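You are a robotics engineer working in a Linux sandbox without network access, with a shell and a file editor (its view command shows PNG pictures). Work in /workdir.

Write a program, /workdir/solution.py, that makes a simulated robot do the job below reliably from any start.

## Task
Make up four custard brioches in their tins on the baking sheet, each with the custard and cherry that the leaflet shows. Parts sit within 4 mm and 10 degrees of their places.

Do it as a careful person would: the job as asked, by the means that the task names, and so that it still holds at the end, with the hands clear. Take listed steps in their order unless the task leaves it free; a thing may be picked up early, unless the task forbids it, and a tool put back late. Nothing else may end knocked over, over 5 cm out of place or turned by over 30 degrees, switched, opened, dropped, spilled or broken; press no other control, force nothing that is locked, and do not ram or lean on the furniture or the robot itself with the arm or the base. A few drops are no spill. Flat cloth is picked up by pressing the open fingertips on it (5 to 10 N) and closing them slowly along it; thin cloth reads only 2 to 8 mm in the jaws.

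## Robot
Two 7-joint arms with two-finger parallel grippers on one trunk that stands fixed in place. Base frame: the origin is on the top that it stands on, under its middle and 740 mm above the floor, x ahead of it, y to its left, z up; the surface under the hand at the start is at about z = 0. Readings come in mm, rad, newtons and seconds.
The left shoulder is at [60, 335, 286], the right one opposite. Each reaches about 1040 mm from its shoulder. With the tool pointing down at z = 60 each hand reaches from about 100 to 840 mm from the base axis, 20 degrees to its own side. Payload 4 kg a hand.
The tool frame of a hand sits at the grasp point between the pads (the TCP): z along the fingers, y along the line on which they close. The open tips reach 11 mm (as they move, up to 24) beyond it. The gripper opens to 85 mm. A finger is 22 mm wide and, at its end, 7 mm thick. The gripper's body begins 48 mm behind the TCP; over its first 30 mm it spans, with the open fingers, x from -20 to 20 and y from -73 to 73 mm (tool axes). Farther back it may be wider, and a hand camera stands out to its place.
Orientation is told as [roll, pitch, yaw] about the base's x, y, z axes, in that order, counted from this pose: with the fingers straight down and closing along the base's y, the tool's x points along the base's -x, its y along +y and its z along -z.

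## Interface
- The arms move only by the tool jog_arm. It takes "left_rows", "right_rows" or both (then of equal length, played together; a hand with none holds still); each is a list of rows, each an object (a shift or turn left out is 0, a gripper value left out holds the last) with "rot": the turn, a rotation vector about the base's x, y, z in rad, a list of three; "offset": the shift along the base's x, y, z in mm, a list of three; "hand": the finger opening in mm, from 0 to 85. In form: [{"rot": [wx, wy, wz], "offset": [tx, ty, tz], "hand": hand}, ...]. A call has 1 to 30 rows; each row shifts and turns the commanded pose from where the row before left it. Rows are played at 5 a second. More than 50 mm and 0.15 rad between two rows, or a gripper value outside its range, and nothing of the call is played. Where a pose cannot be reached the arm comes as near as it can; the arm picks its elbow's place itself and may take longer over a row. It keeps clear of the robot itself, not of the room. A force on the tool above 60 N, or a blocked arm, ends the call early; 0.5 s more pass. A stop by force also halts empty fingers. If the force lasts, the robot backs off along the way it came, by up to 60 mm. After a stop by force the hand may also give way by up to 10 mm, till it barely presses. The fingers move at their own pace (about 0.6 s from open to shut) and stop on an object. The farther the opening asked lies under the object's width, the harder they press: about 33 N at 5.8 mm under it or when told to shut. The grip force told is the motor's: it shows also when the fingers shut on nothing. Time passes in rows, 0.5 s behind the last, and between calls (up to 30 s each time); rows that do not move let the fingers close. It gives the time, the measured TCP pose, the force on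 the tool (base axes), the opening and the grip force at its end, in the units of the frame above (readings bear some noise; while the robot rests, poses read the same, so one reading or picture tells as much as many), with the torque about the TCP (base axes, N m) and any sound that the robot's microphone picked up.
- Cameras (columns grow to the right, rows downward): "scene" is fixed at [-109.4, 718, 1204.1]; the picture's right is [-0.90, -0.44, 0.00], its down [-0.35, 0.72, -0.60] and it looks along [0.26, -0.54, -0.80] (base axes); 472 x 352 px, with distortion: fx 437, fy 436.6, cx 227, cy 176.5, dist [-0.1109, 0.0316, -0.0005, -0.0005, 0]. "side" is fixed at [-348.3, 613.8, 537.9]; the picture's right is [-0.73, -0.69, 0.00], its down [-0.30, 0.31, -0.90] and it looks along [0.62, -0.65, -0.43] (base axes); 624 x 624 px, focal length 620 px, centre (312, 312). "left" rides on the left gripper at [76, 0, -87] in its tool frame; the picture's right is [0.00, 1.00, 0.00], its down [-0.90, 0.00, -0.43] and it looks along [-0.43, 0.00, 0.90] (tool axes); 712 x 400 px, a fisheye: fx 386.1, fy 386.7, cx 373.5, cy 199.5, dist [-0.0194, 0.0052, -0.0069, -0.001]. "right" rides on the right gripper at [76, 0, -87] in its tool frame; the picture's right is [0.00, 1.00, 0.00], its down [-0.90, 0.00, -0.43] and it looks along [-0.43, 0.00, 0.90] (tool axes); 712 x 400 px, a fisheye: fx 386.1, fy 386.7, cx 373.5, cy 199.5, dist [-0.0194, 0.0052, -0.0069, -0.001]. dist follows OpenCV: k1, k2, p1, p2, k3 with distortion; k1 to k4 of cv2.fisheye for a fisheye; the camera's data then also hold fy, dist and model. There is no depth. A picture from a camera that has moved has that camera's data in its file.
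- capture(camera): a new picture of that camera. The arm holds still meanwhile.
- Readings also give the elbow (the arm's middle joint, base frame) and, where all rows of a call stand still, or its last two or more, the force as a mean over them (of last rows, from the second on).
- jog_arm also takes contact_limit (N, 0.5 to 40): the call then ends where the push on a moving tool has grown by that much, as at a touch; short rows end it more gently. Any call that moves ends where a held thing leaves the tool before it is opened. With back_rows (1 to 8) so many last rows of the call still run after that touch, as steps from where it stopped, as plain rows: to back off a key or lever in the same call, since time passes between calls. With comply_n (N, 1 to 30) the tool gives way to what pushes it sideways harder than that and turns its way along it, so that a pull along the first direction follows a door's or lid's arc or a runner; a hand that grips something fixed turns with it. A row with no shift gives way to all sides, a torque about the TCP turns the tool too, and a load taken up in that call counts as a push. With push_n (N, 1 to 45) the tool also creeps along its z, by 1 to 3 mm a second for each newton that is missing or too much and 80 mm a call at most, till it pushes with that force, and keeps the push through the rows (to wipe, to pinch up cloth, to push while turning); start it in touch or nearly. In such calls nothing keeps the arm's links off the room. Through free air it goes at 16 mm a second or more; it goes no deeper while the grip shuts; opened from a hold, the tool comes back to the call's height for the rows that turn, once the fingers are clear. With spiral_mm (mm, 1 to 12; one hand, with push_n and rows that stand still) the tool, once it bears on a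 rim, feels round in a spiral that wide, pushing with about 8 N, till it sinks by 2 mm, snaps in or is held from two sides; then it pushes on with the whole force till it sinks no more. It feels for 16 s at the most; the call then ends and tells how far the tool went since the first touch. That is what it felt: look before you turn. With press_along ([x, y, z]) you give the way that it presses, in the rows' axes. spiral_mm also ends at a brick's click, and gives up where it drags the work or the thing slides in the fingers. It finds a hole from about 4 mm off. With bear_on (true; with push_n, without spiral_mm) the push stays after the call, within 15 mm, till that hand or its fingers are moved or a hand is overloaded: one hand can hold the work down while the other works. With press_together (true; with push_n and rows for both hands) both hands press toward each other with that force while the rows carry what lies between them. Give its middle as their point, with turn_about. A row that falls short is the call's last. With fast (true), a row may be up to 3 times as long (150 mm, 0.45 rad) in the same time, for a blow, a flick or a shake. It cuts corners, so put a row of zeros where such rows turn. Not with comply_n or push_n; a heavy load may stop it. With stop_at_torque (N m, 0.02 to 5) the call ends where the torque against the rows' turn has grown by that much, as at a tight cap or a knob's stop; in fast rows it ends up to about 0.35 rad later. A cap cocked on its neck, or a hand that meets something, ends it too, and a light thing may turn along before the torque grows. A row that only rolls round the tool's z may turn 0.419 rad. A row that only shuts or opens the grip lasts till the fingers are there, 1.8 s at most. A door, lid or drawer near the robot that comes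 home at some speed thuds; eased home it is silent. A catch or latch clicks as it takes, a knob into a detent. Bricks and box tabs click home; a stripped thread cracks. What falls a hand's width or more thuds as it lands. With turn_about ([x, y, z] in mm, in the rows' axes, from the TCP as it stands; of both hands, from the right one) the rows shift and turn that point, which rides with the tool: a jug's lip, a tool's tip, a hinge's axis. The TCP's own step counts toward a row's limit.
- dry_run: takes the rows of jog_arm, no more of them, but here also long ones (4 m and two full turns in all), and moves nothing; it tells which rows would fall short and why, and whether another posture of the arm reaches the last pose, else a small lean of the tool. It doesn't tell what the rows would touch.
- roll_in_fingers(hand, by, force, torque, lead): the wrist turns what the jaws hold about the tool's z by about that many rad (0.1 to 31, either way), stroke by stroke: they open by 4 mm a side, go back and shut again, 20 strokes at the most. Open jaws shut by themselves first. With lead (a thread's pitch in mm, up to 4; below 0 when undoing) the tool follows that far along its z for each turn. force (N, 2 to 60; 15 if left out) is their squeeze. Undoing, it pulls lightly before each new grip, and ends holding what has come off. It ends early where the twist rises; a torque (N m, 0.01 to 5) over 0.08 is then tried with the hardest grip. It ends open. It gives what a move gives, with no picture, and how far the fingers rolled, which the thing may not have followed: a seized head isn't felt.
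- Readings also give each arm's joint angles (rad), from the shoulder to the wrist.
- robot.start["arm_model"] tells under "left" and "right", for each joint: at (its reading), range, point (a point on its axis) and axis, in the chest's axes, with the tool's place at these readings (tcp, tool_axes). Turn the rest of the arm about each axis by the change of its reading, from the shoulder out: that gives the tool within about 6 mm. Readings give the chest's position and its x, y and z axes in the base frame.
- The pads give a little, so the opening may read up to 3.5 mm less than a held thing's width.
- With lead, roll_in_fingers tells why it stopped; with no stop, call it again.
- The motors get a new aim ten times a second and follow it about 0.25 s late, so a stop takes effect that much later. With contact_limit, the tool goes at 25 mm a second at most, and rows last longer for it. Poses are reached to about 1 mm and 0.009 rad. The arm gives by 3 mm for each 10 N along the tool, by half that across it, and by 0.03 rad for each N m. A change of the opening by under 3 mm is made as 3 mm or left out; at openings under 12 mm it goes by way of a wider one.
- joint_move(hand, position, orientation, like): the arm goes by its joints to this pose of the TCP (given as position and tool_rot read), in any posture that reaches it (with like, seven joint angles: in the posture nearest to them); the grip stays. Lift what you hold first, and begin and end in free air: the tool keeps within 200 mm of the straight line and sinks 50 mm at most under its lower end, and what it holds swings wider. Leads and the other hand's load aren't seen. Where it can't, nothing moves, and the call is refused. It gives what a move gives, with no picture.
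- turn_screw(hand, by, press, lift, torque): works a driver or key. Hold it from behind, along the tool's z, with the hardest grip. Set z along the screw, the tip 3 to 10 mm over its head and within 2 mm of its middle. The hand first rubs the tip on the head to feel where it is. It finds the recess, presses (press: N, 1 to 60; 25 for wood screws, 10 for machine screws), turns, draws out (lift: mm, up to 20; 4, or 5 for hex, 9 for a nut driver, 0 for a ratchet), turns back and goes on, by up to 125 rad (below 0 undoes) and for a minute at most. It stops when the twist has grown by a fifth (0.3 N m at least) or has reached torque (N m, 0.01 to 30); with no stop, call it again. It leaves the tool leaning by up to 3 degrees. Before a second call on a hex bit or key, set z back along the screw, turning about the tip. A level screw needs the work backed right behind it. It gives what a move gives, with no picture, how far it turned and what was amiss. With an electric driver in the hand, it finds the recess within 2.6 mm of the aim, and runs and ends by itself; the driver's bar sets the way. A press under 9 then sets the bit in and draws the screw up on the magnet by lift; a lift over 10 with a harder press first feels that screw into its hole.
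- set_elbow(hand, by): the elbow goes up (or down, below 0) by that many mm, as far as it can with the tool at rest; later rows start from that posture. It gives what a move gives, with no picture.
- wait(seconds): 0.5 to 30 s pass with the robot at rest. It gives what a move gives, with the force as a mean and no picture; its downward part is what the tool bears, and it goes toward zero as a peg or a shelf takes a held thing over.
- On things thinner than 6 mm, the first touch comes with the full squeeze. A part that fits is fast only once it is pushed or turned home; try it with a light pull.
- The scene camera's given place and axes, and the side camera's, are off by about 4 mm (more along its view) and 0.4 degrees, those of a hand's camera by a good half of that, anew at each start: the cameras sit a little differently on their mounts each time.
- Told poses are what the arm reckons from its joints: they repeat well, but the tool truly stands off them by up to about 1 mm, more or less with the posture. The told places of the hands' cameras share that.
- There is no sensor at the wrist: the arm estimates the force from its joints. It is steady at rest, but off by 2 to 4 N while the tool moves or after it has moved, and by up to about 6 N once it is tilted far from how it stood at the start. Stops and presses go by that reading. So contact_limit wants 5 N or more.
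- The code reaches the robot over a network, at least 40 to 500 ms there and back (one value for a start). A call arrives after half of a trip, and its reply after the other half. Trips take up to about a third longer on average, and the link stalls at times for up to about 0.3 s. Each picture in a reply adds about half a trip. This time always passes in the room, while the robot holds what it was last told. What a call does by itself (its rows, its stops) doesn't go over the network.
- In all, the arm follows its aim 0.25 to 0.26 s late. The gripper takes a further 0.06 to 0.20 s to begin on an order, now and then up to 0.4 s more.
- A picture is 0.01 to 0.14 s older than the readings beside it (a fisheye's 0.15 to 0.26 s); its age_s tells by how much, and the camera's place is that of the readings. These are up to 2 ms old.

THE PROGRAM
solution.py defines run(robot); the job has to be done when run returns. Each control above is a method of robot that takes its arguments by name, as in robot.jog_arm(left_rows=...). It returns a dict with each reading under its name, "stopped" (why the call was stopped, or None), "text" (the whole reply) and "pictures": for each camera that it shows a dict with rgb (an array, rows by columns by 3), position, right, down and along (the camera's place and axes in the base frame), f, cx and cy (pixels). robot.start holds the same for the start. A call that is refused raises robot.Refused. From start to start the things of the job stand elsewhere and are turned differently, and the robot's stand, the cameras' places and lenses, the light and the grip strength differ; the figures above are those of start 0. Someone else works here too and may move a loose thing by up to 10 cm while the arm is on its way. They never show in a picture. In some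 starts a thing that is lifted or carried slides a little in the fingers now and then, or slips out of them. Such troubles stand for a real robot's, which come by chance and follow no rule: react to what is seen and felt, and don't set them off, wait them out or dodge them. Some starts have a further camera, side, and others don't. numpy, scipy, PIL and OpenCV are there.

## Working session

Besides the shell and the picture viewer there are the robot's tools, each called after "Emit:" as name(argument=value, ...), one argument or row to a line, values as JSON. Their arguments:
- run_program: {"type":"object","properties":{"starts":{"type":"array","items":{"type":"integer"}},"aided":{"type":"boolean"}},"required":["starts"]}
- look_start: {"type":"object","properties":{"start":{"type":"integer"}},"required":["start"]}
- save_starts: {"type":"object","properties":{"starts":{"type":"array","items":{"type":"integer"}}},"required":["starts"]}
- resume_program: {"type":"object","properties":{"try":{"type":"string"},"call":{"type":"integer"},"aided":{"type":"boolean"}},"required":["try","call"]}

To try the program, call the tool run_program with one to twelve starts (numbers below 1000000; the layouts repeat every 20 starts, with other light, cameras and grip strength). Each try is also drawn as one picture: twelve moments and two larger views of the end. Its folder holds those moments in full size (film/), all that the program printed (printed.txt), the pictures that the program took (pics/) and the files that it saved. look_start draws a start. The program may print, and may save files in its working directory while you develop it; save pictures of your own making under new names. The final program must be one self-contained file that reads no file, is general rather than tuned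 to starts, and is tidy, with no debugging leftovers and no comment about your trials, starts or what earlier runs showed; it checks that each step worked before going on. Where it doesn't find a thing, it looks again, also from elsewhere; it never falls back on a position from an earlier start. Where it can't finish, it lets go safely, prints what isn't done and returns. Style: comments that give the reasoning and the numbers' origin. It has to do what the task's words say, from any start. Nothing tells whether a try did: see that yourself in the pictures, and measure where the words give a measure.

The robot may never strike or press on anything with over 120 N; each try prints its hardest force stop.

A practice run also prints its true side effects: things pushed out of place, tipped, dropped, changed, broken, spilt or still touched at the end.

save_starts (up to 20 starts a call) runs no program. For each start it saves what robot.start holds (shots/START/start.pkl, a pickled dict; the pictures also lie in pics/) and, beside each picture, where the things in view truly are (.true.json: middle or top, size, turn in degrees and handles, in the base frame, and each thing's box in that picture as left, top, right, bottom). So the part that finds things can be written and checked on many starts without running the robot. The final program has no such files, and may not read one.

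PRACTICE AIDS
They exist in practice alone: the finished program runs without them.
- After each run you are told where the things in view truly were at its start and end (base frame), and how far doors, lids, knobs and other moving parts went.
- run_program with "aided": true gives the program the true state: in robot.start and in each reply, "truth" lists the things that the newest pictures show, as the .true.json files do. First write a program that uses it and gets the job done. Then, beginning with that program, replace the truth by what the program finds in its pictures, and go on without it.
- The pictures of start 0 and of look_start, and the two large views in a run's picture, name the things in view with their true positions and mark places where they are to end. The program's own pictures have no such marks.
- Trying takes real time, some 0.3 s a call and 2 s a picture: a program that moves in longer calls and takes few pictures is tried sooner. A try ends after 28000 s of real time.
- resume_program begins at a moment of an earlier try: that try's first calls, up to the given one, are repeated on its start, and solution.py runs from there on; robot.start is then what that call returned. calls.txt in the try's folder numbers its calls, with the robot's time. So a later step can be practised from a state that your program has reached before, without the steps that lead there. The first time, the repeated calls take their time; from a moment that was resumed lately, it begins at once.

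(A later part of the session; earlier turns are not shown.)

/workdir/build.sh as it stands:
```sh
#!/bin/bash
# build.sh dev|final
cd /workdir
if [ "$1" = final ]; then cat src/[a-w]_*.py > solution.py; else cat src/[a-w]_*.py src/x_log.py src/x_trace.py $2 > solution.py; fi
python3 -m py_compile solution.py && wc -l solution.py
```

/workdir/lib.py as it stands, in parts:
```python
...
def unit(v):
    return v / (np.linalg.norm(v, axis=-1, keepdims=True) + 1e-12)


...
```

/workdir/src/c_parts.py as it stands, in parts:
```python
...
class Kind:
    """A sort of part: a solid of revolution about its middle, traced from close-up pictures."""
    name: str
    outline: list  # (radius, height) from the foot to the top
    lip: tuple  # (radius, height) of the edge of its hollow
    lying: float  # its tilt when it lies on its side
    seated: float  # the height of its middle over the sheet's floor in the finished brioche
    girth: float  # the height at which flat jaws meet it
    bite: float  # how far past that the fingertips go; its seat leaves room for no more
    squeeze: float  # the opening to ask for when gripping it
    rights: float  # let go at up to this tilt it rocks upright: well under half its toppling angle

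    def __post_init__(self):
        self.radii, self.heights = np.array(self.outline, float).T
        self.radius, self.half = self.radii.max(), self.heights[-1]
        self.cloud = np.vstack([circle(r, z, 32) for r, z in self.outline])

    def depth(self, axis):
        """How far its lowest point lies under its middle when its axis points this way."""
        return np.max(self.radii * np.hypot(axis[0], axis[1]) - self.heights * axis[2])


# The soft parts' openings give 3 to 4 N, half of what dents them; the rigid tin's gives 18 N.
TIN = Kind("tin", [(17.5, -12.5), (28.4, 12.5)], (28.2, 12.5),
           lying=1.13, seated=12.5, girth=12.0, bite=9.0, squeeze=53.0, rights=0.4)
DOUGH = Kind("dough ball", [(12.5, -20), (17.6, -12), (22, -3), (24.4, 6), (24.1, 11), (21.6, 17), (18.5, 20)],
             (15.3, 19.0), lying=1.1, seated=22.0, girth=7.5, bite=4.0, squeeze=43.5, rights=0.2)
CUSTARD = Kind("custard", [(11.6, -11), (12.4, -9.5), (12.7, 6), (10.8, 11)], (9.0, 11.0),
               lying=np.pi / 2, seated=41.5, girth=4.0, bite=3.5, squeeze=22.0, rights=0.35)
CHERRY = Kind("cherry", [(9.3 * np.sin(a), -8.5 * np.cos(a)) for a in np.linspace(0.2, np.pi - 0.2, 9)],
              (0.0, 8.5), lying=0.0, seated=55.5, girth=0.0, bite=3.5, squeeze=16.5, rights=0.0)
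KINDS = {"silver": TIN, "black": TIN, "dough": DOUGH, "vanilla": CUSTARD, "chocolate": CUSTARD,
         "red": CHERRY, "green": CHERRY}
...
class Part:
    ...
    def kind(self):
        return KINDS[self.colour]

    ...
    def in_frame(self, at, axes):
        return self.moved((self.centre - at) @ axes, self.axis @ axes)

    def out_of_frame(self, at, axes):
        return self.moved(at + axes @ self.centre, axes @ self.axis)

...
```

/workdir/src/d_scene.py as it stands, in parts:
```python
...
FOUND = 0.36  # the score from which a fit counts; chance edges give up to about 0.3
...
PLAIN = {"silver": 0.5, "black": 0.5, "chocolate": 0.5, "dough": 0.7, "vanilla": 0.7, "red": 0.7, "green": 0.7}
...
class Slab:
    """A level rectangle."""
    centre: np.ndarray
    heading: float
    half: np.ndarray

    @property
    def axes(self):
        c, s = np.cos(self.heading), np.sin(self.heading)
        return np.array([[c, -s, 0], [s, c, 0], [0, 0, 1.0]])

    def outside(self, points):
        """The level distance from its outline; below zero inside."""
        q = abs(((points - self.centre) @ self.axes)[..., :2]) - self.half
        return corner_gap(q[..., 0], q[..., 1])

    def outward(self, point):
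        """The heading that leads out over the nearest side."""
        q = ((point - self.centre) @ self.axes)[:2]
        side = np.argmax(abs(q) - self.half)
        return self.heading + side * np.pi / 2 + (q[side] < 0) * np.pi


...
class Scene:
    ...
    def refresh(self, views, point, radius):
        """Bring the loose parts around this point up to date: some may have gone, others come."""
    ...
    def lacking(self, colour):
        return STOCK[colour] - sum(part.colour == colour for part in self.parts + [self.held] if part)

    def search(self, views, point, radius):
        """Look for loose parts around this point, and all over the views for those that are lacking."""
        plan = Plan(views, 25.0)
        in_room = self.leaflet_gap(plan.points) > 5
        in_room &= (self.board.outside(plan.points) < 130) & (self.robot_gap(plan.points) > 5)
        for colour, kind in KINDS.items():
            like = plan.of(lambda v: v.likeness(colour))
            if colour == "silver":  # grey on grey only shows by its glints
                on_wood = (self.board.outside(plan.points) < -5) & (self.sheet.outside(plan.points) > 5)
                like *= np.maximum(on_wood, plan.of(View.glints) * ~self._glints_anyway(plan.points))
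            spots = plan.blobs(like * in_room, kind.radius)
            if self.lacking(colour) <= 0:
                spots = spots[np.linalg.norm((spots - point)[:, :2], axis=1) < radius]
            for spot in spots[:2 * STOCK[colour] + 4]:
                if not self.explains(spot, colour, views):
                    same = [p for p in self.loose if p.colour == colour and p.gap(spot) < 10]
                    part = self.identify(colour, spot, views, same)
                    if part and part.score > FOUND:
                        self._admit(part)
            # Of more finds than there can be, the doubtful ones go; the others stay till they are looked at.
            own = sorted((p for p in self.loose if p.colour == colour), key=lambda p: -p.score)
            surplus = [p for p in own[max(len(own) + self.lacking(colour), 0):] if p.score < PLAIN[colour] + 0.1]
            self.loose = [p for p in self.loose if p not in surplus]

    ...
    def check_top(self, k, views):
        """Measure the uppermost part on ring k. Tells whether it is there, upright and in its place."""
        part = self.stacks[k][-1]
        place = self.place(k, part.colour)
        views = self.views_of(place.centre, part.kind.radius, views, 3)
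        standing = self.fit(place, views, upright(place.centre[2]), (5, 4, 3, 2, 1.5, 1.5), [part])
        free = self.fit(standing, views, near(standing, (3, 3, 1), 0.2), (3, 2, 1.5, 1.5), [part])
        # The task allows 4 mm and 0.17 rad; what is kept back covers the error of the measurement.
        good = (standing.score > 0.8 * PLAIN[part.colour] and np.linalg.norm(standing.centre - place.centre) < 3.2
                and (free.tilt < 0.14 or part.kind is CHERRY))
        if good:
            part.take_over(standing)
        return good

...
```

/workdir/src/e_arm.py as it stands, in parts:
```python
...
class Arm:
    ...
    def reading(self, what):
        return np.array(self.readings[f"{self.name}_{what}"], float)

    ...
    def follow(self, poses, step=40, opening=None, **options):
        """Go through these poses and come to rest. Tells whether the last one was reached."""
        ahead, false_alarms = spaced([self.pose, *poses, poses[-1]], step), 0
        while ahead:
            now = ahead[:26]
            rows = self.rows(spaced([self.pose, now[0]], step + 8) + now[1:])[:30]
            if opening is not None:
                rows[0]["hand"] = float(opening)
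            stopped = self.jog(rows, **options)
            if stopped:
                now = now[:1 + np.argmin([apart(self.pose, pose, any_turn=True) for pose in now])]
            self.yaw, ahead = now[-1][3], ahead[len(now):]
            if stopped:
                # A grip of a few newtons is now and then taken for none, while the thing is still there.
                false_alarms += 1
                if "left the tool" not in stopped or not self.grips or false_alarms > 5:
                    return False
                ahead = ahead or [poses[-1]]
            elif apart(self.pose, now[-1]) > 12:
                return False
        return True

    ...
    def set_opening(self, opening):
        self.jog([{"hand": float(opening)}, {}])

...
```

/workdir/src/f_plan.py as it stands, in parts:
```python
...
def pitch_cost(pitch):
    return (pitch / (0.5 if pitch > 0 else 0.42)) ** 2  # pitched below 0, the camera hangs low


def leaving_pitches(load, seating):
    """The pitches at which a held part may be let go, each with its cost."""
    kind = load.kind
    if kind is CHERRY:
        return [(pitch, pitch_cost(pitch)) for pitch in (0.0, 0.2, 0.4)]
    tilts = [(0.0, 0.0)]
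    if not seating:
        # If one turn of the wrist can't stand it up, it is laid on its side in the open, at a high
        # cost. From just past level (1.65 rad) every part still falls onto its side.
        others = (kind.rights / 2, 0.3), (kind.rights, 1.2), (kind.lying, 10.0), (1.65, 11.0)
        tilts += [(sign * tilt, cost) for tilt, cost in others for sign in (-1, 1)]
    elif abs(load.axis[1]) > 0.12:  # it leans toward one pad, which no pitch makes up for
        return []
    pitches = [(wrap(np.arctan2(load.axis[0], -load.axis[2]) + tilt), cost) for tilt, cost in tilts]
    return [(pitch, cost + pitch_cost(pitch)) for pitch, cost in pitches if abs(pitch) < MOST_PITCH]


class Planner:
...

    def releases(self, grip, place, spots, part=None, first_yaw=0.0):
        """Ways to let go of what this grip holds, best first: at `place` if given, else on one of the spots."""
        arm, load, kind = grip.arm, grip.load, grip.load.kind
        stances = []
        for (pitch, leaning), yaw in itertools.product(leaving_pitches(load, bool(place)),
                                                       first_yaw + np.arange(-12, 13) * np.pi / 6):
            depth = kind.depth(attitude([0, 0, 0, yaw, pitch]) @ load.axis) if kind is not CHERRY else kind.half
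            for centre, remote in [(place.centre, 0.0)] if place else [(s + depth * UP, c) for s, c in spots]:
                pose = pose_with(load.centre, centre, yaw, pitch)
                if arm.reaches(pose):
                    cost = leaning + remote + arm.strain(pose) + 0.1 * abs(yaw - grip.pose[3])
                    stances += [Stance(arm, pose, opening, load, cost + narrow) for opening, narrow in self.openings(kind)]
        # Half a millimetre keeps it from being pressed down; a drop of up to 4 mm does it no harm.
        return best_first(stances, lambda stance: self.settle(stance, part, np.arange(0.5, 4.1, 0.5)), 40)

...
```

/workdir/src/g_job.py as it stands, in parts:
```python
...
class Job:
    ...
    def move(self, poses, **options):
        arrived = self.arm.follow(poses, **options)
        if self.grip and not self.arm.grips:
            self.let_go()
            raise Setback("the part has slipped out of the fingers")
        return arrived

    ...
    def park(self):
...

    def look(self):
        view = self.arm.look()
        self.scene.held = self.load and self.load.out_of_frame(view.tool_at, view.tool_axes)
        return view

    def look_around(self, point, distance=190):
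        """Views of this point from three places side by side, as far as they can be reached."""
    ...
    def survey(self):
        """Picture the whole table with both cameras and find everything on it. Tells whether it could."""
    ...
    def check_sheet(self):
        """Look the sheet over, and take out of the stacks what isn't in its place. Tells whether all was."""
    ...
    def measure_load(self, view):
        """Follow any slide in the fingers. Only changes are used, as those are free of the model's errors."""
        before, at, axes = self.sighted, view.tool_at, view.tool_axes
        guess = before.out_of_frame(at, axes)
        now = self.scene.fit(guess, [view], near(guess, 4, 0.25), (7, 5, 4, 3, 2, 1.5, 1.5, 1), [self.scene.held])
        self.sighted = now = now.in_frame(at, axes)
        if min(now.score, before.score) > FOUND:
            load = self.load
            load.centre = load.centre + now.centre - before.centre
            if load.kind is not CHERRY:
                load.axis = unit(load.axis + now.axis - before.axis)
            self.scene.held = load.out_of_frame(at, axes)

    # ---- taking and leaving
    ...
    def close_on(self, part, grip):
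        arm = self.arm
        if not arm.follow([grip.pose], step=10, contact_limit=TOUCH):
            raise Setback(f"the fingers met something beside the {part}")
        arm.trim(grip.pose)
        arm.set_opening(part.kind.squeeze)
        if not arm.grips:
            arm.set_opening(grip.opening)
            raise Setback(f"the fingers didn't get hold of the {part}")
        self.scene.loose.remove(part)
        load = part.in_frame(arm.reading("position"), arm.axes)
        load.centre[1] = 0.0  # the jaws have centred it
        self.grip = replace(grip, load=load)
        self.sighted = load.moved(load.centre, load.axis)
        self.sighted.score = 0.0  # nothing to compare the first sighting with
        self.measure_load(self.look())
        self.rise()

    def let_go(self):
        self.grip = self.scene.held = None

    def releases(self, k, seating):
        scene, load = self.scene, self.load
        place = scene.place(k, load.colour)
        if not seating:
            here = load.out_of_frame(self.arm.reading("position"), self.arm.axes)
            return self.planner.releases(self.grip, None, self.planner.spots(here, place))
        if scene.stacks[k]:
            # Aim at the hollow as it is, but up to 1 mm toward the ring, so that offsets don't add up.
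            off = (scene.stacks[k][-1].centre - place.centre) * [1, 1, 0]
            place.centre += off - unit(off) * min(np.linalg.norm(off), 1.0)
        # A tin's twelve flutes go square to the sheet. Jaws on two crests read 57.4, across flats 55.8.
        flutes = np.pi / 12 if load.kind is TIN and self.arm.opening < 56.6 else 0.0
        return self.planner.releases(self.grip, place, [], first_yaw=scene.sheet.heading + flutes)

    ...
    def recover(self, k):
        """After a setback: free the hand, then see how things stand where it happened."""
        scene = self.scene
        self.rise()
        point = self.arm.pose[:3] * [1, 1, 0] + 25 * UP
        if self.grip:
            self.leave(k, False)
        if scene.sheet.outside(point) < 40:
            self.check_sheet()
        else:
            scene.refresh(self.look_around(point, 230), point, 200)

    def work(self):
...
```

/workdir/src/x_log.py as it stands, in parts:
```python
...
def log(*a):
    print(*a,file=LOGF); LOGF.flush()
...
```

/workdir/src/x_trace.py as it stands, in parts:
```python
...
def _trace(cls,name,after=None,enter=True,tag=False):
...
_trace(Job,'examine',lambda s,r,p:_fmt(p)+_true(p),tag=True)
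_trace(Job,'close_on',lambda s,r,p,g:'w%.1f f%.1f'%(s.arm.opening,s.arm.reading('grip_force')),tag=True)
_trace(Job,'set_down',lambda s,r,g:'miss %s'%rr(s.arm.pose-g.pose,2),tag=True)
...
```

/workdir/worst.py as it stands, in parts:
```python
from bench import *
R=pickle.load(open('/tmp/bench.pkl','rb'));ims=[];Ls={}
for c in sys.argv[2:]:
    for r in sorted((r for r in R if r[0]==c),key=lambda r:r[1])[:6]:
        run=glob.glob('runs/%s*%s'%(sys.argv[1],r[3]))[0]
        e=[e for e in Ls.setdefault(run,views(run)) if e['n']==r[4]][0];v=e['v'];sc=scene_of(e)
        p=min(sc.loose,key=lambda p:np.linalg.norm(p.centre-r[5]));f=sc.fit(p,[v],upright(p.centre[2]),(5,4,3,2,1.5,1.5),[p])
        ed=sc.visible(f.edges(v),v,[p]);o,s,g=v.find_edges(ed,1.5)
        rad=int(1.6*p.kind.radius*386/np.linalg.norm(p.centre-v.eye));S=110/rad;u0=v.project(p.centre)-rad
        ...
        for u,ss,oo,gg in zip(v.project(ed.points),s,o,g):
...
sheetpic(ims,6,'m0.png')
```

```bash
cd /workdir && python3 - <<'EOF'
def sub(f,a,b):
    s=open(f).read(); assert a in s,(f,a); open(f,'w').write(s.replace(a,b))
c='src/c_parts.py'
sub(c,'''    squeeze: float  # the opening to ask for when gripping it
''','''    squeeze: float  # the opening to ask for when gripping it
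    firm: float  # the grip force that carries it, with half as much again to spare
''')
sub(c,'''# The soft parts' openings give 3 to 4 N, half of what dents them; the rigid tin's gives 18 N.
''','''# Jaws that are held up a millimetre or so short of their aim press with 20 N, which spoils soft food.
# So for those parts the opening asked is less than that under their width; it grips with about 1 N.
''')
sub(c,'squeeze=53.0, rights','squeeze=53.0, firm=5.0, rights')
sub(c,'squeeze=43.5, rights','squeeze=47.2, firm=0.5, rights')
sub(c,'squeeze=22.0, rights','squeeze=24.9, firm=0.35, rights')
sub(c,'squeeze=16.5, rights','squeeze=18.0, firm=0.35, rights')
e='src/e_arm.py'
sub(e,'''    @property
    def grips(self):
        return self.reading("grip_force") > 0.6  # empty jaws that have stopped read 0.3 N at most

''','')
sub(e,'''                if "left the tool" not in stopped or not self.grips or false_alarms > 5:''','''                if "left the tool" not in stopped or false_alarms > 5 or not self.feels_load():''')
sub(e,'''                # A grip of a few newtons is''','''                # So light a grip is''')
sub(e,'''    def look(self):''','''    def firmness(self):
        """The grip force as a mean of four readings; on soft things single ones scatter by 0.35 N."""
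        forces = [self.reading("grip_force")]
        while len(forces) < 4:
            self.readings.update(self.robot.wait(seconds=0.5))
            forces.append(self.reading("grip_force"))
        return np.mean(forces)

    def feels_load(self):
        """Empty jaws read 0.1 N on average and 0.3 N at most."""
        return self.reading("grip_force") > 0.45 or self.firmness() > 0.22

    def pinch(self, kind):
        """Close a little farther each time till the grip will carry this kind of part. Tells whether it does."""
        for extra in (0.0, 0.2, 0.4, 0.7, 1.2, 1.8, 2.5, 3.2):
            self.set_opening(kind.squeeze - extra)
            if self.firmness() >= kind.firm:
                return True
            self.set_opening(kind.squeeze + 6)  # the gripper makes no changes under 3 mm
        return False

    def look(self):''')
f='src/f_plan.py'
sub(f,'''    if kind is CHERRY:
        return [(pitch, pitch_cost(pitch)) for pitch in (0.0, 0.2, 0.4)]
    tilts = [(0.0, 0.0)]
    if not seating:''','''    tilts = [(0.0, 0.0)]
    if not seating:''')
sub(f,'''def releases(self, grip, place, spots, part=None, first_yaw=0.0):''','''def releases(self, grip, place, spots, part=None):''')
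sub(f,'''itertools.product(leaving_pitches(load, bool(place)),
                                                       first_yaw + np.arange(-12, 13) * np.pi / 6):''','''itertools.product(leaving_pitches(load, bool(place)), np.arange(-12, 13) * np.pi / 6):''')
sub(f,'''@ load.axis) if kind is not CHERRY else kind.half''','''@ load.axis)''')
g='src/g_job.py'
sub(g,'''        if self.grip and not self.arm.grips:
            self.let_go()''','''        if self.grip and not self.arm.feels_load() and not self.measure_load(self.look()):
            self.let_go()''')
sub(g,'''        arm.set_opening(part.kind.squeeze)
        if not arm.grips:
''','''        if not arm.pinch(part.kind):
''')
sub(g,'''        # A tin's twelve flutes go square to the sheet. Jaws on two crests read 57.4, across flats 55.8.
        flutes = np.pi / 12 if load.kind is TIN and self.arm.opening < 56.6 else 0.0
        return self.planner.releases(self.grip, place, [], first_yaw=scene.sheet.heading + flutes)''','''        return self.planner.releases(self.grip, place, [])''')
sub(g,'''        """Follow any slide in the fingers. Only changes are used, as those are free of the model's errors."""''','''        """Follow any slide in the fingers, and tell whether the part is still there.

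        Only changes since the last sighting are used, as those are free of the model's errors.
        """''')
sub(g,'''        self.sighted = now = now.in_frame(at, axes)
        if min(now.score, before.score) > FOUND:
            load = self.load
            load.centre = load.centre + now.centre - before.centre
            if load.kind is not CHERRY:
                load.axis = unit(load.axis + now.axis - before.axis)
            self.scene.held = load.out_of_frame(at, axes)
''','''        if now.score < FOUND:
            return False
        load, self.sighted = self.load, now.in_frame(at, axes)
        if before.score:
            load.centre = load.centre + self.sighted.centre - before.centre
            # Its lean is measured to about 0.05 rad; a cherry's doesn't show.
            if load.kind is not CHERRY and np.linalg.norm(self.sighted.axis - before.axis) > 0.1:
                load.axis = unit(load.axis + self.sighted.axis - before.axis)
            self.scene.held = load.out_of_frame(at, axes)
        return True
''')
sub(g,'''        if scene.sheet.outside(point) < 40:
            self.check_sheet()
        else:
            scene.refresh(self.look_around(point, 230), point, 200)
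''','''        if scene.sheet.outside(point) > 40:
            scene.refresh(self.look_around(point, 230), point, 200)
        if scene.sheet.outside(point) <= 40 or not scene.complete:
            self.check_sheet()
        if not scene.complete:  # what has gone astray may be in the way anywhere
            self.park()
            self.survey()
''')
d='src/d_scene.py'
sub(d,'''    def search(self, views, point, radius):''','''    @property
    def complete(self):
        return all(self.lacking(colour) <= 0 for colour in KINDS)

    def search(self, views, point, radius):''')
sub(d,"standing.score > 0.8 * PLAIN[part.colour] and","standing.score > FOUND and")
t='src/x_trace.py'
sub(t,'''_trace(Job,'close_on',''','''_trace(Arm,'firmness',lambda s,r:'w%.1f f%.2f'%(s.opening,r),enter=False)
_trace(Job,'close_on',''')
EOF
./build.sh dev; python3 - <<'EOF'
import pickle
for r in (200,202):
    L=pickle.load(open('/workdir/runs/008_start%d/log.pkl'%r,'rb'))
    print({(t['name'][:5],tuple(t['centre']),t['tilt'],t['yaw']) for e in L[-6:] for t in e['truth'] if 'cherry' in t['name']})
EOF
```

```text
1882 solution.py
{('red c', (240.0, -345.0, 21.0), 0, -90.0), ('red c', (300.0, -280.0, 21.0), 0, -90.0), ('green', (394.0, -50.0, 72.0), 0, -92.0)}
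{('green', (395.0, -50.0, 72.0), 0, -89.0), ('red c', (240.0, -345.0, 21.0), 0, -90.0), ('red c', (300.0, -280.0, 21.0), 0, -90.0)}
```

Emit:
run_program(
  starts=[240,201,202,203,204,205],
  aided=true,
)

```text
start 240: the program ran to its end; ended at 672 s after 555 calls; force stops 0; side effects: none; picture: runs/018_start240/film.png
truly, at the start (base frame, mm): ringed baking sheet middle [345.0, -100.0, 19.0], turned -90.0 degrees; silver fluted tin middle [165.0, 40.0, 19.0], turned -173.0 degrees; hollowed dough ball middle [185.0, 147.0, 32.0], turned 7.0 degrees; set vanilla custard middle [465.0, -245.0, 23.0], turned -80.0 degrees; red candied cherry middle [300.0, -280.0, 21.0], turned -90.0 degrees; silver fluted tin middle [270.0, 357.0, 25.0], turned -177.0 degrees; hollowed dough ball middle [476.0, 275.0, 32.0], turned -15.0 degrees; set vanilla custard middle [470.0, -344.0, 23.0], turned -46.0 degrees; red candied cherry middle [240.0, -345.0, 21.0], turned -90.0 degrees; black fluted tin middle [385.0, 245.0, 25.0], turned 153.0 degrees; hollowed dough ball middle [461.0, -552.0, 32.0], turned 157.0 degrees; set chocolate custard middle [348.0, -417.0, 23.0], turned -135.0 degrees; green candied cherry middle [240.0, -280.0, 21.0], turned -90.0 degrees; black fluted tin middle [505.0, 180.0, 25.0], turned -53.0 degrees; hollowed dough ball middle [276.0, -401.0, 32.0], turned -122.0 degrees; set chocolate custard middle [368.0, -354.0, 23.0], turned 28.0 degrees
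truly, at the end (base frame, mm): ringed baking sheet middle [345.0, -100.0, 19.0], turned -90.0 degrees; silver fluted tin middle [394.0, -150.0, 29.0], turned -169.0 degrees; hollowed dough ball middle [295.0, -50.0, 39.0], turned 8.0 degrees; set vanilla custard middle [295.0, -52.0, 58.0], turned -79.0 degrees; red candied cherry middle [295.0, -52.0, 72.0], turned -91.0 degrees; silver fluted tin middle [294.0, -51.0, 29.0], turned -177.0 degrees; hollowed dough ball middle [394.0, -51.0, 39.0], turned -15.0 degrees; set vanilla custard middle [395.0, -151.0, 58.0], turned -46.0 degrees; red candied cherry middle [395.0, -151.0, 72.0], turned -90.0 degrees; black fluted tin middle [296.0, -151.0, 29.0], turned 153.0 degrees; hollowed dough ball middle [295.0, -151.0, 39.0], turned 158.0 degrees; set chocolate custard middle [295.0, -151.0, 58.0], turned -135.0 degrees; green candied cherry middle [395.0, -51.0, 72.0], turned -90.0 degrees; black fluted tin middle [394.0, -50.0, 29.0], turned 20.0 degrees; hollowed dough ball middle [395.0, -150.0, 39.0], turned -121.0 degrees; set chocolate custard middle [395.0, -51.0, 58.0], turned 27.0 degrees
Taking stock: the part has slipped out of the fingers.
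All four brioches are made up.

start 201: the program ran to its end; ended at 1637 s after 1293 calls; force stops 0; side effects: none; picture: runs/018_start201/film.png
truly, at the start (base frame, mm): ringed baking sheet middle [331.0, -94.0, 19.0], turned -91.0 degrees; silver fluted tin middle [176.0, 214.0, 25.0], turned 11.0 degrees; hollowed dough ball middle [474.0, 155.0, 32.0], turned 97.0 degrees; set vanilla custard middle [488.0, -65.0, 23.0], turned -7.0 degrees; red candied cherry middle [283.0, -273.0, 21.0], turned -91.0 degrees; silver fluted tin middle [419.0, 353.0, 25.0], turned -58.0 degrees; hollowed dough ball middle [317.0, 307.0, 32.0], turned -109.0 degrees; set vanilla custard middle [235.0, -408.0, 23.0], turned -110.0 degrees; red candied cherry middle [222.0, -337.0, 21.0], turned -91.0 degrees; black fluted tin middle [201.0, 327.0, 25.0], turned -89.0 degrees; hollowed dough ball middle [484.0, -435.0, 32.0], turned 56.0 degrees; set chocolate custard middle [361.0, -341.0, 23.0], turned -114.0 degrees; green candied cherry middle [223.0, -272.0, 21.0], turned -91.0 degrees; black fluted tin middle [522.0, 236.0, 20.0], turned -38.0 degrees; hollowed dough ball middle [312.0, -472.0, 32.0], turned 37.0 degrees; set chocolate custard middle [287.0, -584.0, 13.0], turned -175.0 degrees
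truly, at the end (base frame, mm): ringed baking sheet middle [331.0, -94.0, 19.0], turned -91.0 degrees; silver fluted tin middle [282.0, -44.0, 29.0], turned 12.0 degrees; hollowed dough ball middle [282.0, -43.0, 39.0], turned 97.0 degrees; set vanilla custard middle [283.0, -43.0, 58.0], turned -7.0 degrees; red candied cherry middle [283.0, -43.0, 72.0], turned -89.0 degrees; silver fluted tin middle [380.0, -146.0, 29.0], turned -58.0 degrees; hollowed dough ball middle [383.0, -46.0, 39.0], turned -138.0 degrees; set vanilla custard middle [380.0, -145.0, 58.0], turned -109.0 degrees; red candied cherry middle [380.0, -145.0, 72.0], turned -96.0 degrees; black fluted tin middle [382.0, -46.0, 29.0], turned -120.0 degrees; hollowed dough ball middle [380.0, -145.0, 39.0], turned 55.0 degrees; set chocolate custard middle [383.0, -45.0, 58.0], turned -113.0 degrees; green candied cherry middle [383.0, -45.0, 72.0], turned -92.0 degrees; black fluted tin middle [281.0, -143.0, 29.0], turned -74.0 degrees; hollowed dough ball middle [281.0, -143.0, 39.0], turned 15.0 degrees; set chocolate custard middle [282.0, -142.0, 58.0], turned 166.0 degrees
Taking stock: the dough ball doesn't sit right.
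Taking stock: the part has slipped out of the fingers.
Taking stock: the seat for the chocolate custard isn't as it was.
Taking stock: the part has slipped out of the fingers.
Taking stock: the place for the black tin looks different each time.
Taking stock: the place for the dough ball looks different each time.
Taking stock: the place for the dough ball looks different each time.
Taking stock: the place for the dough ball looks different each time.
Taking stock: the place for the dough ball looks different each time.
Taking stock: the place for the dough ball looks different each time.
Taking stock: the place for the dough ball looks different each time.
Taking stock: the place for the dough ball looks different each time.
Taking stock: the place for the dough ball looks different each time.
Taking stock: the place for the dough ball looks different each time.
Taking stock: the place for the dough ball looks different each time.
Taking stock: the place for the dough ball looks different each time.
Taking stock: the place for the dough ball looks different each time.
Taking stock: the place for the dough ball looks different each time.
Taking stock: the place for the dough ball looks different each time.
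Taking stock: the place for the dough ball looks different each time.
Taking stock: the part has slipped out of the fingers.
All four brioches are made up.

start 202: the program ran to its end; ended at 867 s after 765 calls; force stops 0; side effects: none; picture: runs/018_start202/film.png
truly, at the start (base frame, mm): ringed baking sheet middle [345.0, -100.0, 19.0], turned -90.0 degrees; silver fluted tin middle [249.0, 268.0, 25.0], turned -27.0 degrees; hollowed dough ball middle [366.0, 386.0, 22.0], turned 118.0 degrees; set vanilla custard middle [490.0, -73.0, 23.0], turned -18.0 degrees; red candied cherry middle [300.0, -280.0, 21.0], turned -90.0 degrees; silver fluted tin middle [167.0, -39.0, 19.0], turned 109.0 degrees; hollowed dough ball middle [498.0, 194.0, 32.0], turned -6.0 degrees; set vanilla custard middle [509.0, -375.0, 23.0], turned 72.0 degrees; red candied cherry middle [240.0, -345.0, 21.0], turned -90.0 degrees; black fluted tin middle [237.0, 85.0, 25.0], turned -62.0 degrees; hollowed dough ball middle [303.0, -547.0, 32.0], turned -107.0 degrees; set chocolate custard middle [372.0, -331.0, 23.0], turned -131.0 degrees; green candied cherry middle [240.0, -280.0, 21.0], turned -90.0 degrees; black fluted tin middle [397.0, 275.0, 25.0], turned 139.0 degrees; hollowed dough ball middle [220.0, -494.0, 32.0], turned -79.0 degrees; set chocolate custard middle [183.0, -305.0, 23.0], turned 46.0 degrees
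truly, at the end (base frame, mm): ringed baking sheet middle [345.0, -100.0, 19.0], turned -90.0 degrees; silver fluted tin middle [294.0, -51.0, 29.0], turned -27.0 degrees; hollowed dough ball middle [297.0, -150.0, 39.0], turned 105.0 degrees; set vanilla custard middle [296.0, -50.0, 58.0], turned -17.0 degrees; red candied cherry middle [296.0, -50.0, 73.0], turned -89.0 degrees; silver fluted tin middle [394.0, -151.0, 29.0], turned 110.0 degrees; hollowed dough ball middle [295.0, -50.0, 39.0], turned -6.0 degrees; set vanilla custard middle [395.0, -151.0, 58.0], turned 73.0 degrees; red candied cherry middle [394.0, -151.0, 72.0], turned -92.0 degrees; black fluted tin middle [394.0, -49.0, 29.0], turned -101.0 degrees; hollowed dough ball middle [395.0, -50.0, 39.0], turned 45.0 degrees; set chocolate custard middle [395.0, -50.0, 58.0], turned -132.0 degrees; green candied cherry middle [395.0, -50.0, 72.0], turned -90.0 degrees; black fluted tin middle [295.0, -150.0, 29.0], turned 137.0 degrees; hollowed dough ball middle [394.0, -151.0, 39.0], turned -64.0 degrees; set chocolate custard middle [296.0, -151.0, 58.0], turned 1.0 degrees
Taking stock: the part has slipped out of the fingers.
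Taking stock: the part has slipped out of the fingers.
Taking stock: the part has slipped out of the fingers.
Taking stock: the part has slipped out of the fingers.
All four brioches are made up.

start 203: the program ran to its end; ended at 682 s after 601 calls; force stops 0; side effects: none; picture: runs/018_start203/film.png
truly, at the start (base frame, mm): ringed baking sheet middle [345.0, 100.0, 19.0], turned -90.0 degrees; silver fluted tin middle [167.0, 114.0, 19.0], turned -17.0 degrees; hollowed dough ball middle [324.0, 424.0, 32.0], turned 101.0 degrees; set vanilla custard middle [493.0, 51.0, 23.0], turned -128.0 degrees; red candied cherry middle [300.0, -80.0, 21.0], turned -90.0 degrees; silver fluted tin middle [297.0, 540.0, 25.0], turned 170.0 degrees; hollowed dough ball middle [207.0, 261.0, 32.0], turned 137.0 degrees; set vanilla custard middle [367.0, -193.0, 23.0], turned 2.0 degrees; red candied cherry middle [240.0, -145.0, 21.0], turned -90.0 degrees; black fluted tin middle [324.0, 257.0, 25.0], turned 96.0 degrees; hollowed dough ball middle [452.0, -310.0, 32.0], turned 25.0 degrees; set chocolate custard middle [249.0, -220.0, 23.0], turned 114.0 degrees; green candied cherry middle [240.0, -80.0, 21.0], turned -90.0 degrees; black fluted tin middle [460.0, 407.0, 25.0], turned -52.0 degrees; hollowed dough ball middle [465.0, -147.0, 32.0], turned -8.0 degrees; set chocolate custard middle [454.0, -211.0, 23.0], turned 105.0 degrees
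truly, at the end (base frame, mm): ringed baking sheet middle [345.0, 100.0, 19.0], turned -90.0 degrees; silver fluted tin middle [394.0, 50.0, 29.0], turned -15.0 degrees; hollowed dough ball middle [395.0, 149.0, 39.0], turned 102.0 degrees; set vanilla custard middle [295.0, 149.0, 58.0], turned -128.0 degrees; red candied cherry middle [295.0, 149.0, 72.0], turned -91.0 degrees; silver fluted tin middle [295.0, 149.0, 29.0], turned 169.0 degrees; hollowed dough ball middle [295.0, 149.0, 39.0], turned 136.0 degrees; set vanilla custard middle [396.0, 51.0, 58.0], turned 3.0 degrees; red candied cherry middle [396.0, 51.0, 72.0], turned -91.0 degrees; black fluted tin middle [396.0, 149.0, 29.0], turned 96.0 degrees; hollowed dough ball middle [295.0, 50.0, 39.0], turned 24.0 degrees; set chocolate custard middle [294.0, 51.0, 58.0], turned 113.0 degrees; green candied cherry middle [396.0, 150.0, 72.0], turned -93.0 degrees; black fluted tin middle [295.0, 51.0, 29.0], turned -51.0 degrees; hollowed dough ball middle [395.0, 50.0, 39.0], turned -9.0 degrees; set chocolate custard middle [396.0, 150.0, 58.0], turned 105.0 degrees
Taking stock: the part has slipped out of the fingers.
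Taking stock: the dough ball isn't where it was.
All four brioches are made up.

start 204: the program ran to its end; ended at 767 s after 681 calls; force stops 0; side effects: none; picture: runs/018_start204/film.png
truly, at the start (base frame, mm): ringed baking sheet middle [314.0, -69.0, 19.0], turned -89.0 degrees; silver fluted tin middle [337.0, 177.0, 25.0], turned -165.0 degrees; hollowed dough ball middle [199.0, 308.0, 32.0], turned 55.0 degrees; set vanilla custard middle [465.0, -53.0, 23.0], turned -153.0 degrees; red candied cherry middle [273.0, -250.0, 21.0], turned -89.0 degrees; silver fluted tin middle [484.0, 199.0, 20.0], turned 85.0 degrees; hollowed dough ball middle [275.0, 365.0, 32.0], turned -74.0 degrees; set vanilla custard middle [245.0, -368.0, 23.0], turned -24.0 degrees; red candied cherry middle [215.0, -316.0, 21.0], turned -89.0 degrees; black fluted tin middle [185.0, 201.0, 25.0], turned -108.0 degrees; hollowed dough ball middle [379.0, -370.0, 32.0], turned 89.0 degrees; set chocolate custard middle [288.0, -562.0, 13.0], turned -167.0 degrees; green candied cherry middle [213.0, -251.0, 21.0], turned -89.0 degrees; black fluted tin middle [450.0, 355.0, 25.0], turned 65.0 degrees; hollowed dough ball middle [470.0, -464.0, 32.0], turned 39.0 degrees; set chocolate custard middle [170.0, -262.0, 23.0], turned 125.0 degrees
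truly, at the end (base frame, mm): ringed baking sheet middle [314.0, -69.0, 19.0], turned -89.0 degrees; silver fluted tin middle [262.0, -21.0, 29.0], turned -165.0 degrees; hollowed dough ball middle [263.0, -21.0, 39.0], turned 45.0 degrees; set vanilla custard middle [264.0, -20.0, 58.0], turned -154.0 degrees; red candied cherry middle [264.0, -20.0, 72.0], turned -89.0 degrees; silver fluted tin middle [365.0, -118.0, 29.0], turned 81.0 degrees; hollowed dough ball middle [266.0, -119.0, 39.0], turned -75.0 degrees; set vanilla custard middle [366.0, -118.0, 58.0], turned -23.0 degrees; red candied cherry middle [366.0, -118.0, 72.0], turned -74.0 degrees; black fluted tin middle [363.0, -19.0, 29.0], turned -106.0 degrees; hollowed dough ball middle [366.0, -118.0, 39.0], turned 90.0 degrees; set chocolate custard middle [265.0, -119.0, 58.0], turned -97.0 degrees; green candied cherry middle [363.0, -17.0, 72.0], turned -90.0 degrees; black fluted tin middle [266.0, -120.0, 29.0], turned 65.0 degrees; hollowed dough ball middle [364.0, -18.0, 39.0], turned 39.0 degrees; set chocolate custard middle [363.0, -17.0, 58.0], turned 156.0 degrees
Taking stock: the dough ball isn't where it was.
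Taking stock: the part has slipped out of the fingers.
Taking stock: the part has slipped out of the fingers.
All four brioches are made up.

start 205: the program ran to its end; ended at 647 s after 564 calls; force stops 0; side effects: none; picture: runs/018_start205/film.png
truly, at the start (base frame, mm): ringed baking sheet middle [329.0, -25.0, 19.0], turned -90.0 degrees; silver fluted tin middle [187.0, 175.0, 25.0], turned -164.0 degrees; hollowed dough ball middle [295.0, 412.0, 32.0], turned -174.0 degrees; set vanilla custard middle [450.0, -169.0, 23.0], turned -71.0 degrees; red candied cherry middle [285.0, -205.0, 21.0], turned -90.0 degrees; silver fluted tin middle [177.0, -22.0, 25.0], turned -178.0 degrees; hollowed dough ball middle [178.0, 335.0, 32.0], turned 122.0 degrees; set vanilla custard middle [241.0, -498.0, 11.0], turned 176.0 degrees; red candied cherry middle [225.0, -270.0, 21.0], turned -90.0 degrees; black fluted tin middle [228.0, 257.0, 25.0], turned -4.0 degrees; hollowed dough ball middle [403.0, -479.0, 32.0], turned 151.0 degrees; set chocolate custard middle [307.0, -431.0, 23.0], turned 5.0 degrees; green candied cherry middle [225.0, -205.0, 21.0], turned -90.0 degrees; black fluted tin middle [378.0, 317.0, 25.0], turned 71.0 degrees; hollowed dough ball middle [416.0, -338.0, 32.0], turned -150.0 degrees; set chocolate custard middle [454.0, -410.0, 23.0], turned 99.0 degrees
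truly, at the end (base frame, mm): ringed baking sheet middle [329.0, -25.0, 19.0], turned -90.0 degrees; silver fluted tin middle [378.0, -75.0, 29.0], turned -165.0 degrees; hollowed dough ball middle [379.0, 26.0, 39.0], turned -173.0 degrees; set vanilla custard middle [279.0, 25.0, 58.0], turned -73.0 degrees; red candied cherry middle [279.0, 25.0, 72.0], turned -90.0 degrees; silver fluted tin middle [278.0, 25.0, 29.0], turned -178.0 degrees; hollowed dough ball middle [278.0, 26.0, 39.0], turned 105.0 degrees; set vanilla custard middle [378.0, -75.0, 58.0], turned 176.0 degrees; red candied cherry middle [378.0, -75.0, 72.0], turned -89.0 degrees; black fluted tin middle [378.0, 26.0, 29.0], turned -4.0 degrees; hollowed dough ball middle [279.0, -75.0, 39.0], turned 151.0 degrees; set chocolate custard middle [278.0, -75.0, 58.0], turned 6.0 degrees; green candied cherry middle [377.0, 26.0, 72.0], turned -90.0 degrees; black fluted tin middle [279.0, -74.0, 29.0], turned 73.0 degrees; hollowed dough ball middle [379.0, -75.0, 39.0], turned -150.0 degrees; set chocolate custard middle [377.0, 26.0, 58.0], turned 98.0 degrees
Taking stock: the place for the dough ball looks different each time.
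All four brioches are made up.
```

```bash
cd /workdir
ls runs | tail -7; for d in runs/018*; do echo == $d; grep -B7 "slipped" $d/log.txt | grep -E "firmness|STOP|close_on|measure_load|SETBACK|set_down|leave" | cut -c1-200; done
```

```text
017_start340
018_start201
018_start202
018_start203
018_start204
018_start205
018_start240
== runs/018_start201
  #402 t589 close_on chocolate custard@[285.4, -582.3, 12.6] t90 az-83 s0.84 right [287.5, -600.01, 27.41, -1.45, 0.75] o51 c5.3
    firmness -> w25.2 f0.38
    measure_load -> load [2.8, 0.0, 23.0] [-0.74, -0.0, -0.68] seen [2.3, -0.7, 23.6] [-0.72, 0.0, -0.69] s0.86 w25.2 f0.3 [true err [-0.3, 1.7, -0.4] tilt 90]
    firmness -> w25.2 f0.05
    measure_load -> load [2.8, 0.0, 23.0] [-0.74, -0.0, -0.68] seen [2.3, -0.7, 23.6] [-0.72, 0.0, -0.69] s0.86 w25.2 f0.0 [true err [1.1, 1.6, 61.1] tilt 90]
   !! SETBACK the part has slipped out of the fingers
 #557 t838 leave 3 False
   measure_load -> load [-0.5, -0.3, 22.9] [0.15, -0.0, -0.99] seen [0.7, -0.7, 20.7] [0.15, -0.02, -0.99] s0.73 w56.0 f34.0 [true err [0.2, 0.1, -3.0] tilt 2]
   #564 jog_arm STOP stopped in row 1 (right hand): the held thing left the tool; the commanded pose is now the measured one []
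   firmness -> w47.5 f0.10
   firmness -> w47.5 f0.08
   measure_load -> load [-0.5, -0.3, 22.9] [0.15, -0.0, -0.99] seen [0.7, -0.7, 20.7] [0.15, -0.02, -0.99] s0.73 w47.5 f0.1 [true err [33.1, 13.5, 46.8] tilt 76]
  !! SETBACK the part has slipped out of the fingers
  !! SETBACK the place for the dough ball looks different each time
 #1022 t1258 leave 3 False
   measure_load -> load [-3.5, 0.4, 22.4] [0.7, 0.12, -0.71] seen [-6.2, 0.1, 25.6] [0.62, 0.03, -0.78] s0.68 w47.2 f0.8 [true err [-0.1, -0.0, 3.9] tilt 5]
   firmness -> w46.8 f0.08
   measure_load -> load [-3.5, 0.4, 22.4] [0.7, 0.12, -0.71] seen [-6.2, 0.1, 25.6] [0.62, 0.03, -0.78] s0.68 w46.8 f0.1 [true err [-22.7, 12.9, 50.1] tilt 63]
  !! SETBACK the part has slipped out of the fingers
== runs/018_start202
  #109 t138 close_on black tin@[238.2, 85.7, 24.5] t0 az-167 s0.65 right [238.21, 85.72, 47.62, 0.0, 0.0] o82 c0.2
    firmness -> w57.6 f17.43
    measure_load -> load [0.0, 0.0, 23.3] [-0.0, 0.0, -1.0] seen [-0.1, 0.0, 23.5] [0.04, -0.01, -1.0] s0.69 w57.6 f18.0 [true err [1.2, 0.8, -0.5] tilt 0]
   #116 jog_arm STOP stopped in row 5 (right hand): the held thing left the tool; the commanded pose is now the measured one []
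    firmness -> w53.6 f0.12
    firmness -> w53.6 f0.08
    measure_load -> load [0.0, 0.0, 23.3] [-0.0, 0.0, -1.0] seen [-0.1, 0.0, 23.5] [0.04, -0.01, -1.0] s0.69 w53.6 f0.0 [true err [1.2, -1.3, 49.9] tilt 0]
   !! SETBACK the part has slipped out of the fingers
    firmness -> w47.6 f0.40
    firmness -> w47.6 f0.05
    firmness -> w47.6 f0.05
    firmness -> w46.8 f0.53
    measure_load -> load [0.3, 0.0, 24.1] [0.0, -0.0, -1.0] seen [0.5, -0.1, 23.6] [0.01, -0.01, -1.0] s0.70 w46.8 f0.6 [true err [0.8, -0.6, -0.0] tilt 0]
    firmness -> w46.4 f0.10
    measure_load -> load [0.3, 0.0, 24.1] [0.0, -0.0, -1.0] seen [0.5, -0.1, 23.6] [0.01, -0.01, -1.0] s0.70 w46.4 f0.1 [true err [1.6, -1.7, 50.1] tilt 0]
   !! SETBACK the part has slipped out of the fingers
  #284 t329 close_on dough ball@[302.4, -546.3, 32.0] t0 az158 s0.78 right [302.42, -546.34, 56.69, -0.79, 0.0] o74 c0.3
    firmness -> w47.6 f0.82
    measure_load -> load [-0.3, 0.0, 23.8] [0.0, 0.0, -1.0] seen [-0.6, 0.0, 24.0] [0.01, -0.01, -1.0] s0.73 w47.6 f0.7 [true err [0.3, -0.5, -0.0] tilt 0]
   close_on -> w47.6 f0.9
 #293 t339 leave 2 True
   firmness -> w47.2 f0.08
   measure_load -> load [-0.3, 0.0, 23.8] [0.0, 0.0, -1.0] seen [-0.6, 0.0, 24.0] [0.01, -0.01, -1.0] s0.73 w47.2 f0.0 [true err [15.6, 26.7, 44.4] tilt 64]
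  !! SETBACK the part has slipped out of the fingers
  #323 t369 close_on dough ball@[414.0, -97.6, 37.7] t63 az-86 s0.89 right [414.81, -111.73, 56.57, -1.51, 0.45] o74 c3.8
    firmness -> w47.6 f0.40
    firmness -> w47.6 f0.42
    firmness -> w46.8 f0.55
    measure_load -> load [4.1, 0.0, 23.6] [-0.61, -0.0, -0.79] seen [4.4, -0.2, 24.3] [-0.61, 0.03, -0.79] s0.88 w46.8 f0.6 [true err [0.6, -1.5, 0.7] tilt 64]
    firmness -> w46.8 f0.10
    measure_load -> load [4.1, 0.0, 23.6] [-0.61, -0.0, -0.79] seen [4.4, -0.2, 24.3] [-0.61, 0.03, -0.79] s0.88 w46.8 f0.1 [true err [1.0, 0.6, 45.8] tilt 65]
   !! SETBACK the part has slipped out of the fingers
== runs/018_start203
  #180 t235 close_on dough ball@[208.3, 260.4, 32.0] t0 az-176 s0.75 right [208.32, 260.4, 56.69, 0.52, 0.0] o74 c0.3
    firmness -> w47.6 f0.68
    measure_load -> load [0.3, 0.0, 25.1] [0.0, 0.01, -1.0] seen [0.8, -0.8, 24.8] [0.0, 0.01, -1.0] s0.70 w47.6 f0.8 [true err [1.1, -0.2, 0.0] tilt 0]
    firmness -> w47.1 f0.03
    measure_load -> load [0.3, 0.0, 25.1] [0.0, 0.01, -1.0] seen [0.8, -0.8, 24.8] [0.0, 0.01, -1.0] s0.70 w47.1 f0.0 [true err [-0.8, -0.3, 49.4] tilt 0]
   !! SETBACK the part has slipped out of the fingers
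== runs/018_start204
    firmness -> w47.6 f0.25
    firmness -> w47.6 f0.05
    firmness -> w46.8 f0.38
    firmness -> w46.8 f0.75
    measure_load -> load [-1.3, 0.0, 24.4] [0.15, 0.0, -0.99] seen [-1.4, -0.0, 25.4] [0.15, 0.01, -0.99] s0.68 w46.8 f0.7 [true err [0.2, -0.2, -0.0] tilt 0]
    firmness -> w46.4 f0.03
    measure_load -> load [-1.3, 0.0, 24.4] [0.15, 0.0, -0.99] seen [-1.4, -0.0, 25.4] [0.15, 0.01, -0.99] s0.68 w46.4 f0.0 [true err [-1.8, -0.1, 50.3] tilt 0]
   !! SETBACK the part has slipped out of the fingers
    firmness -> w47.2 f0.05
    firmness -> w47.2 f0.05
    firmness -> w47.2 f0.05
    firmness -> w46.8 f0.75
    measure_load -> load [-1.4, 0.0, 24.7] [0.15, 0.0, -0.99] seen [-1.7, 0.2, 25.8] [0.14, 0.01, -0.99] s0.68 w46.8 f0.9 [true err [0.1, -0.7, -0.0] tilt 0]
    firmness -> w46.4 f0.10
    measure_load -> load [-1.4, 0.0, 24.7] [0.15, 0.0, -0.99] seen [-1.7, 0.2, 25.8] [0.14, 0.01, -0.99] s0.68 w46.4 f0.1 [true err [-6.8, 0.7, 49.9] tilt 0]
   !! SETBACK the part has slipped out of the fingers
== runs/018_start205
== runs/018_start240
    measure_load -> load [2.2, 0.0, 23.4] [-0.15, -0.0, -0.99] seen [1.2, 0.0, 25.3] [-0.13, 0.02, -0.99] s0.65 w57.3 f20.5 [true err [1.2, 0.9, -0.5] tilt 0]
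   close_on -> w57.3 f21.1
 #127 t164 leave 2 True
   #130 jog_arm STOP stopped in row 9 (right hand): the held thing left the tool; the commanded pose is now the measured one []
   firmness -> w53.1 f0.08
   firmness -> w53.1 f0.05
   measure_load -> load [2.2, 0.0, 23.4] [-0.15, -0.0, -0.99] seen [1.2, 0.0, 25.3] [-0.13, 0.02, -0.99] s0.65 w53.1 f0.1 [true err [-1.5, -1.9, 43.0] tilt 11]
  !! SETBACK the part has slipped out of the fingers
```

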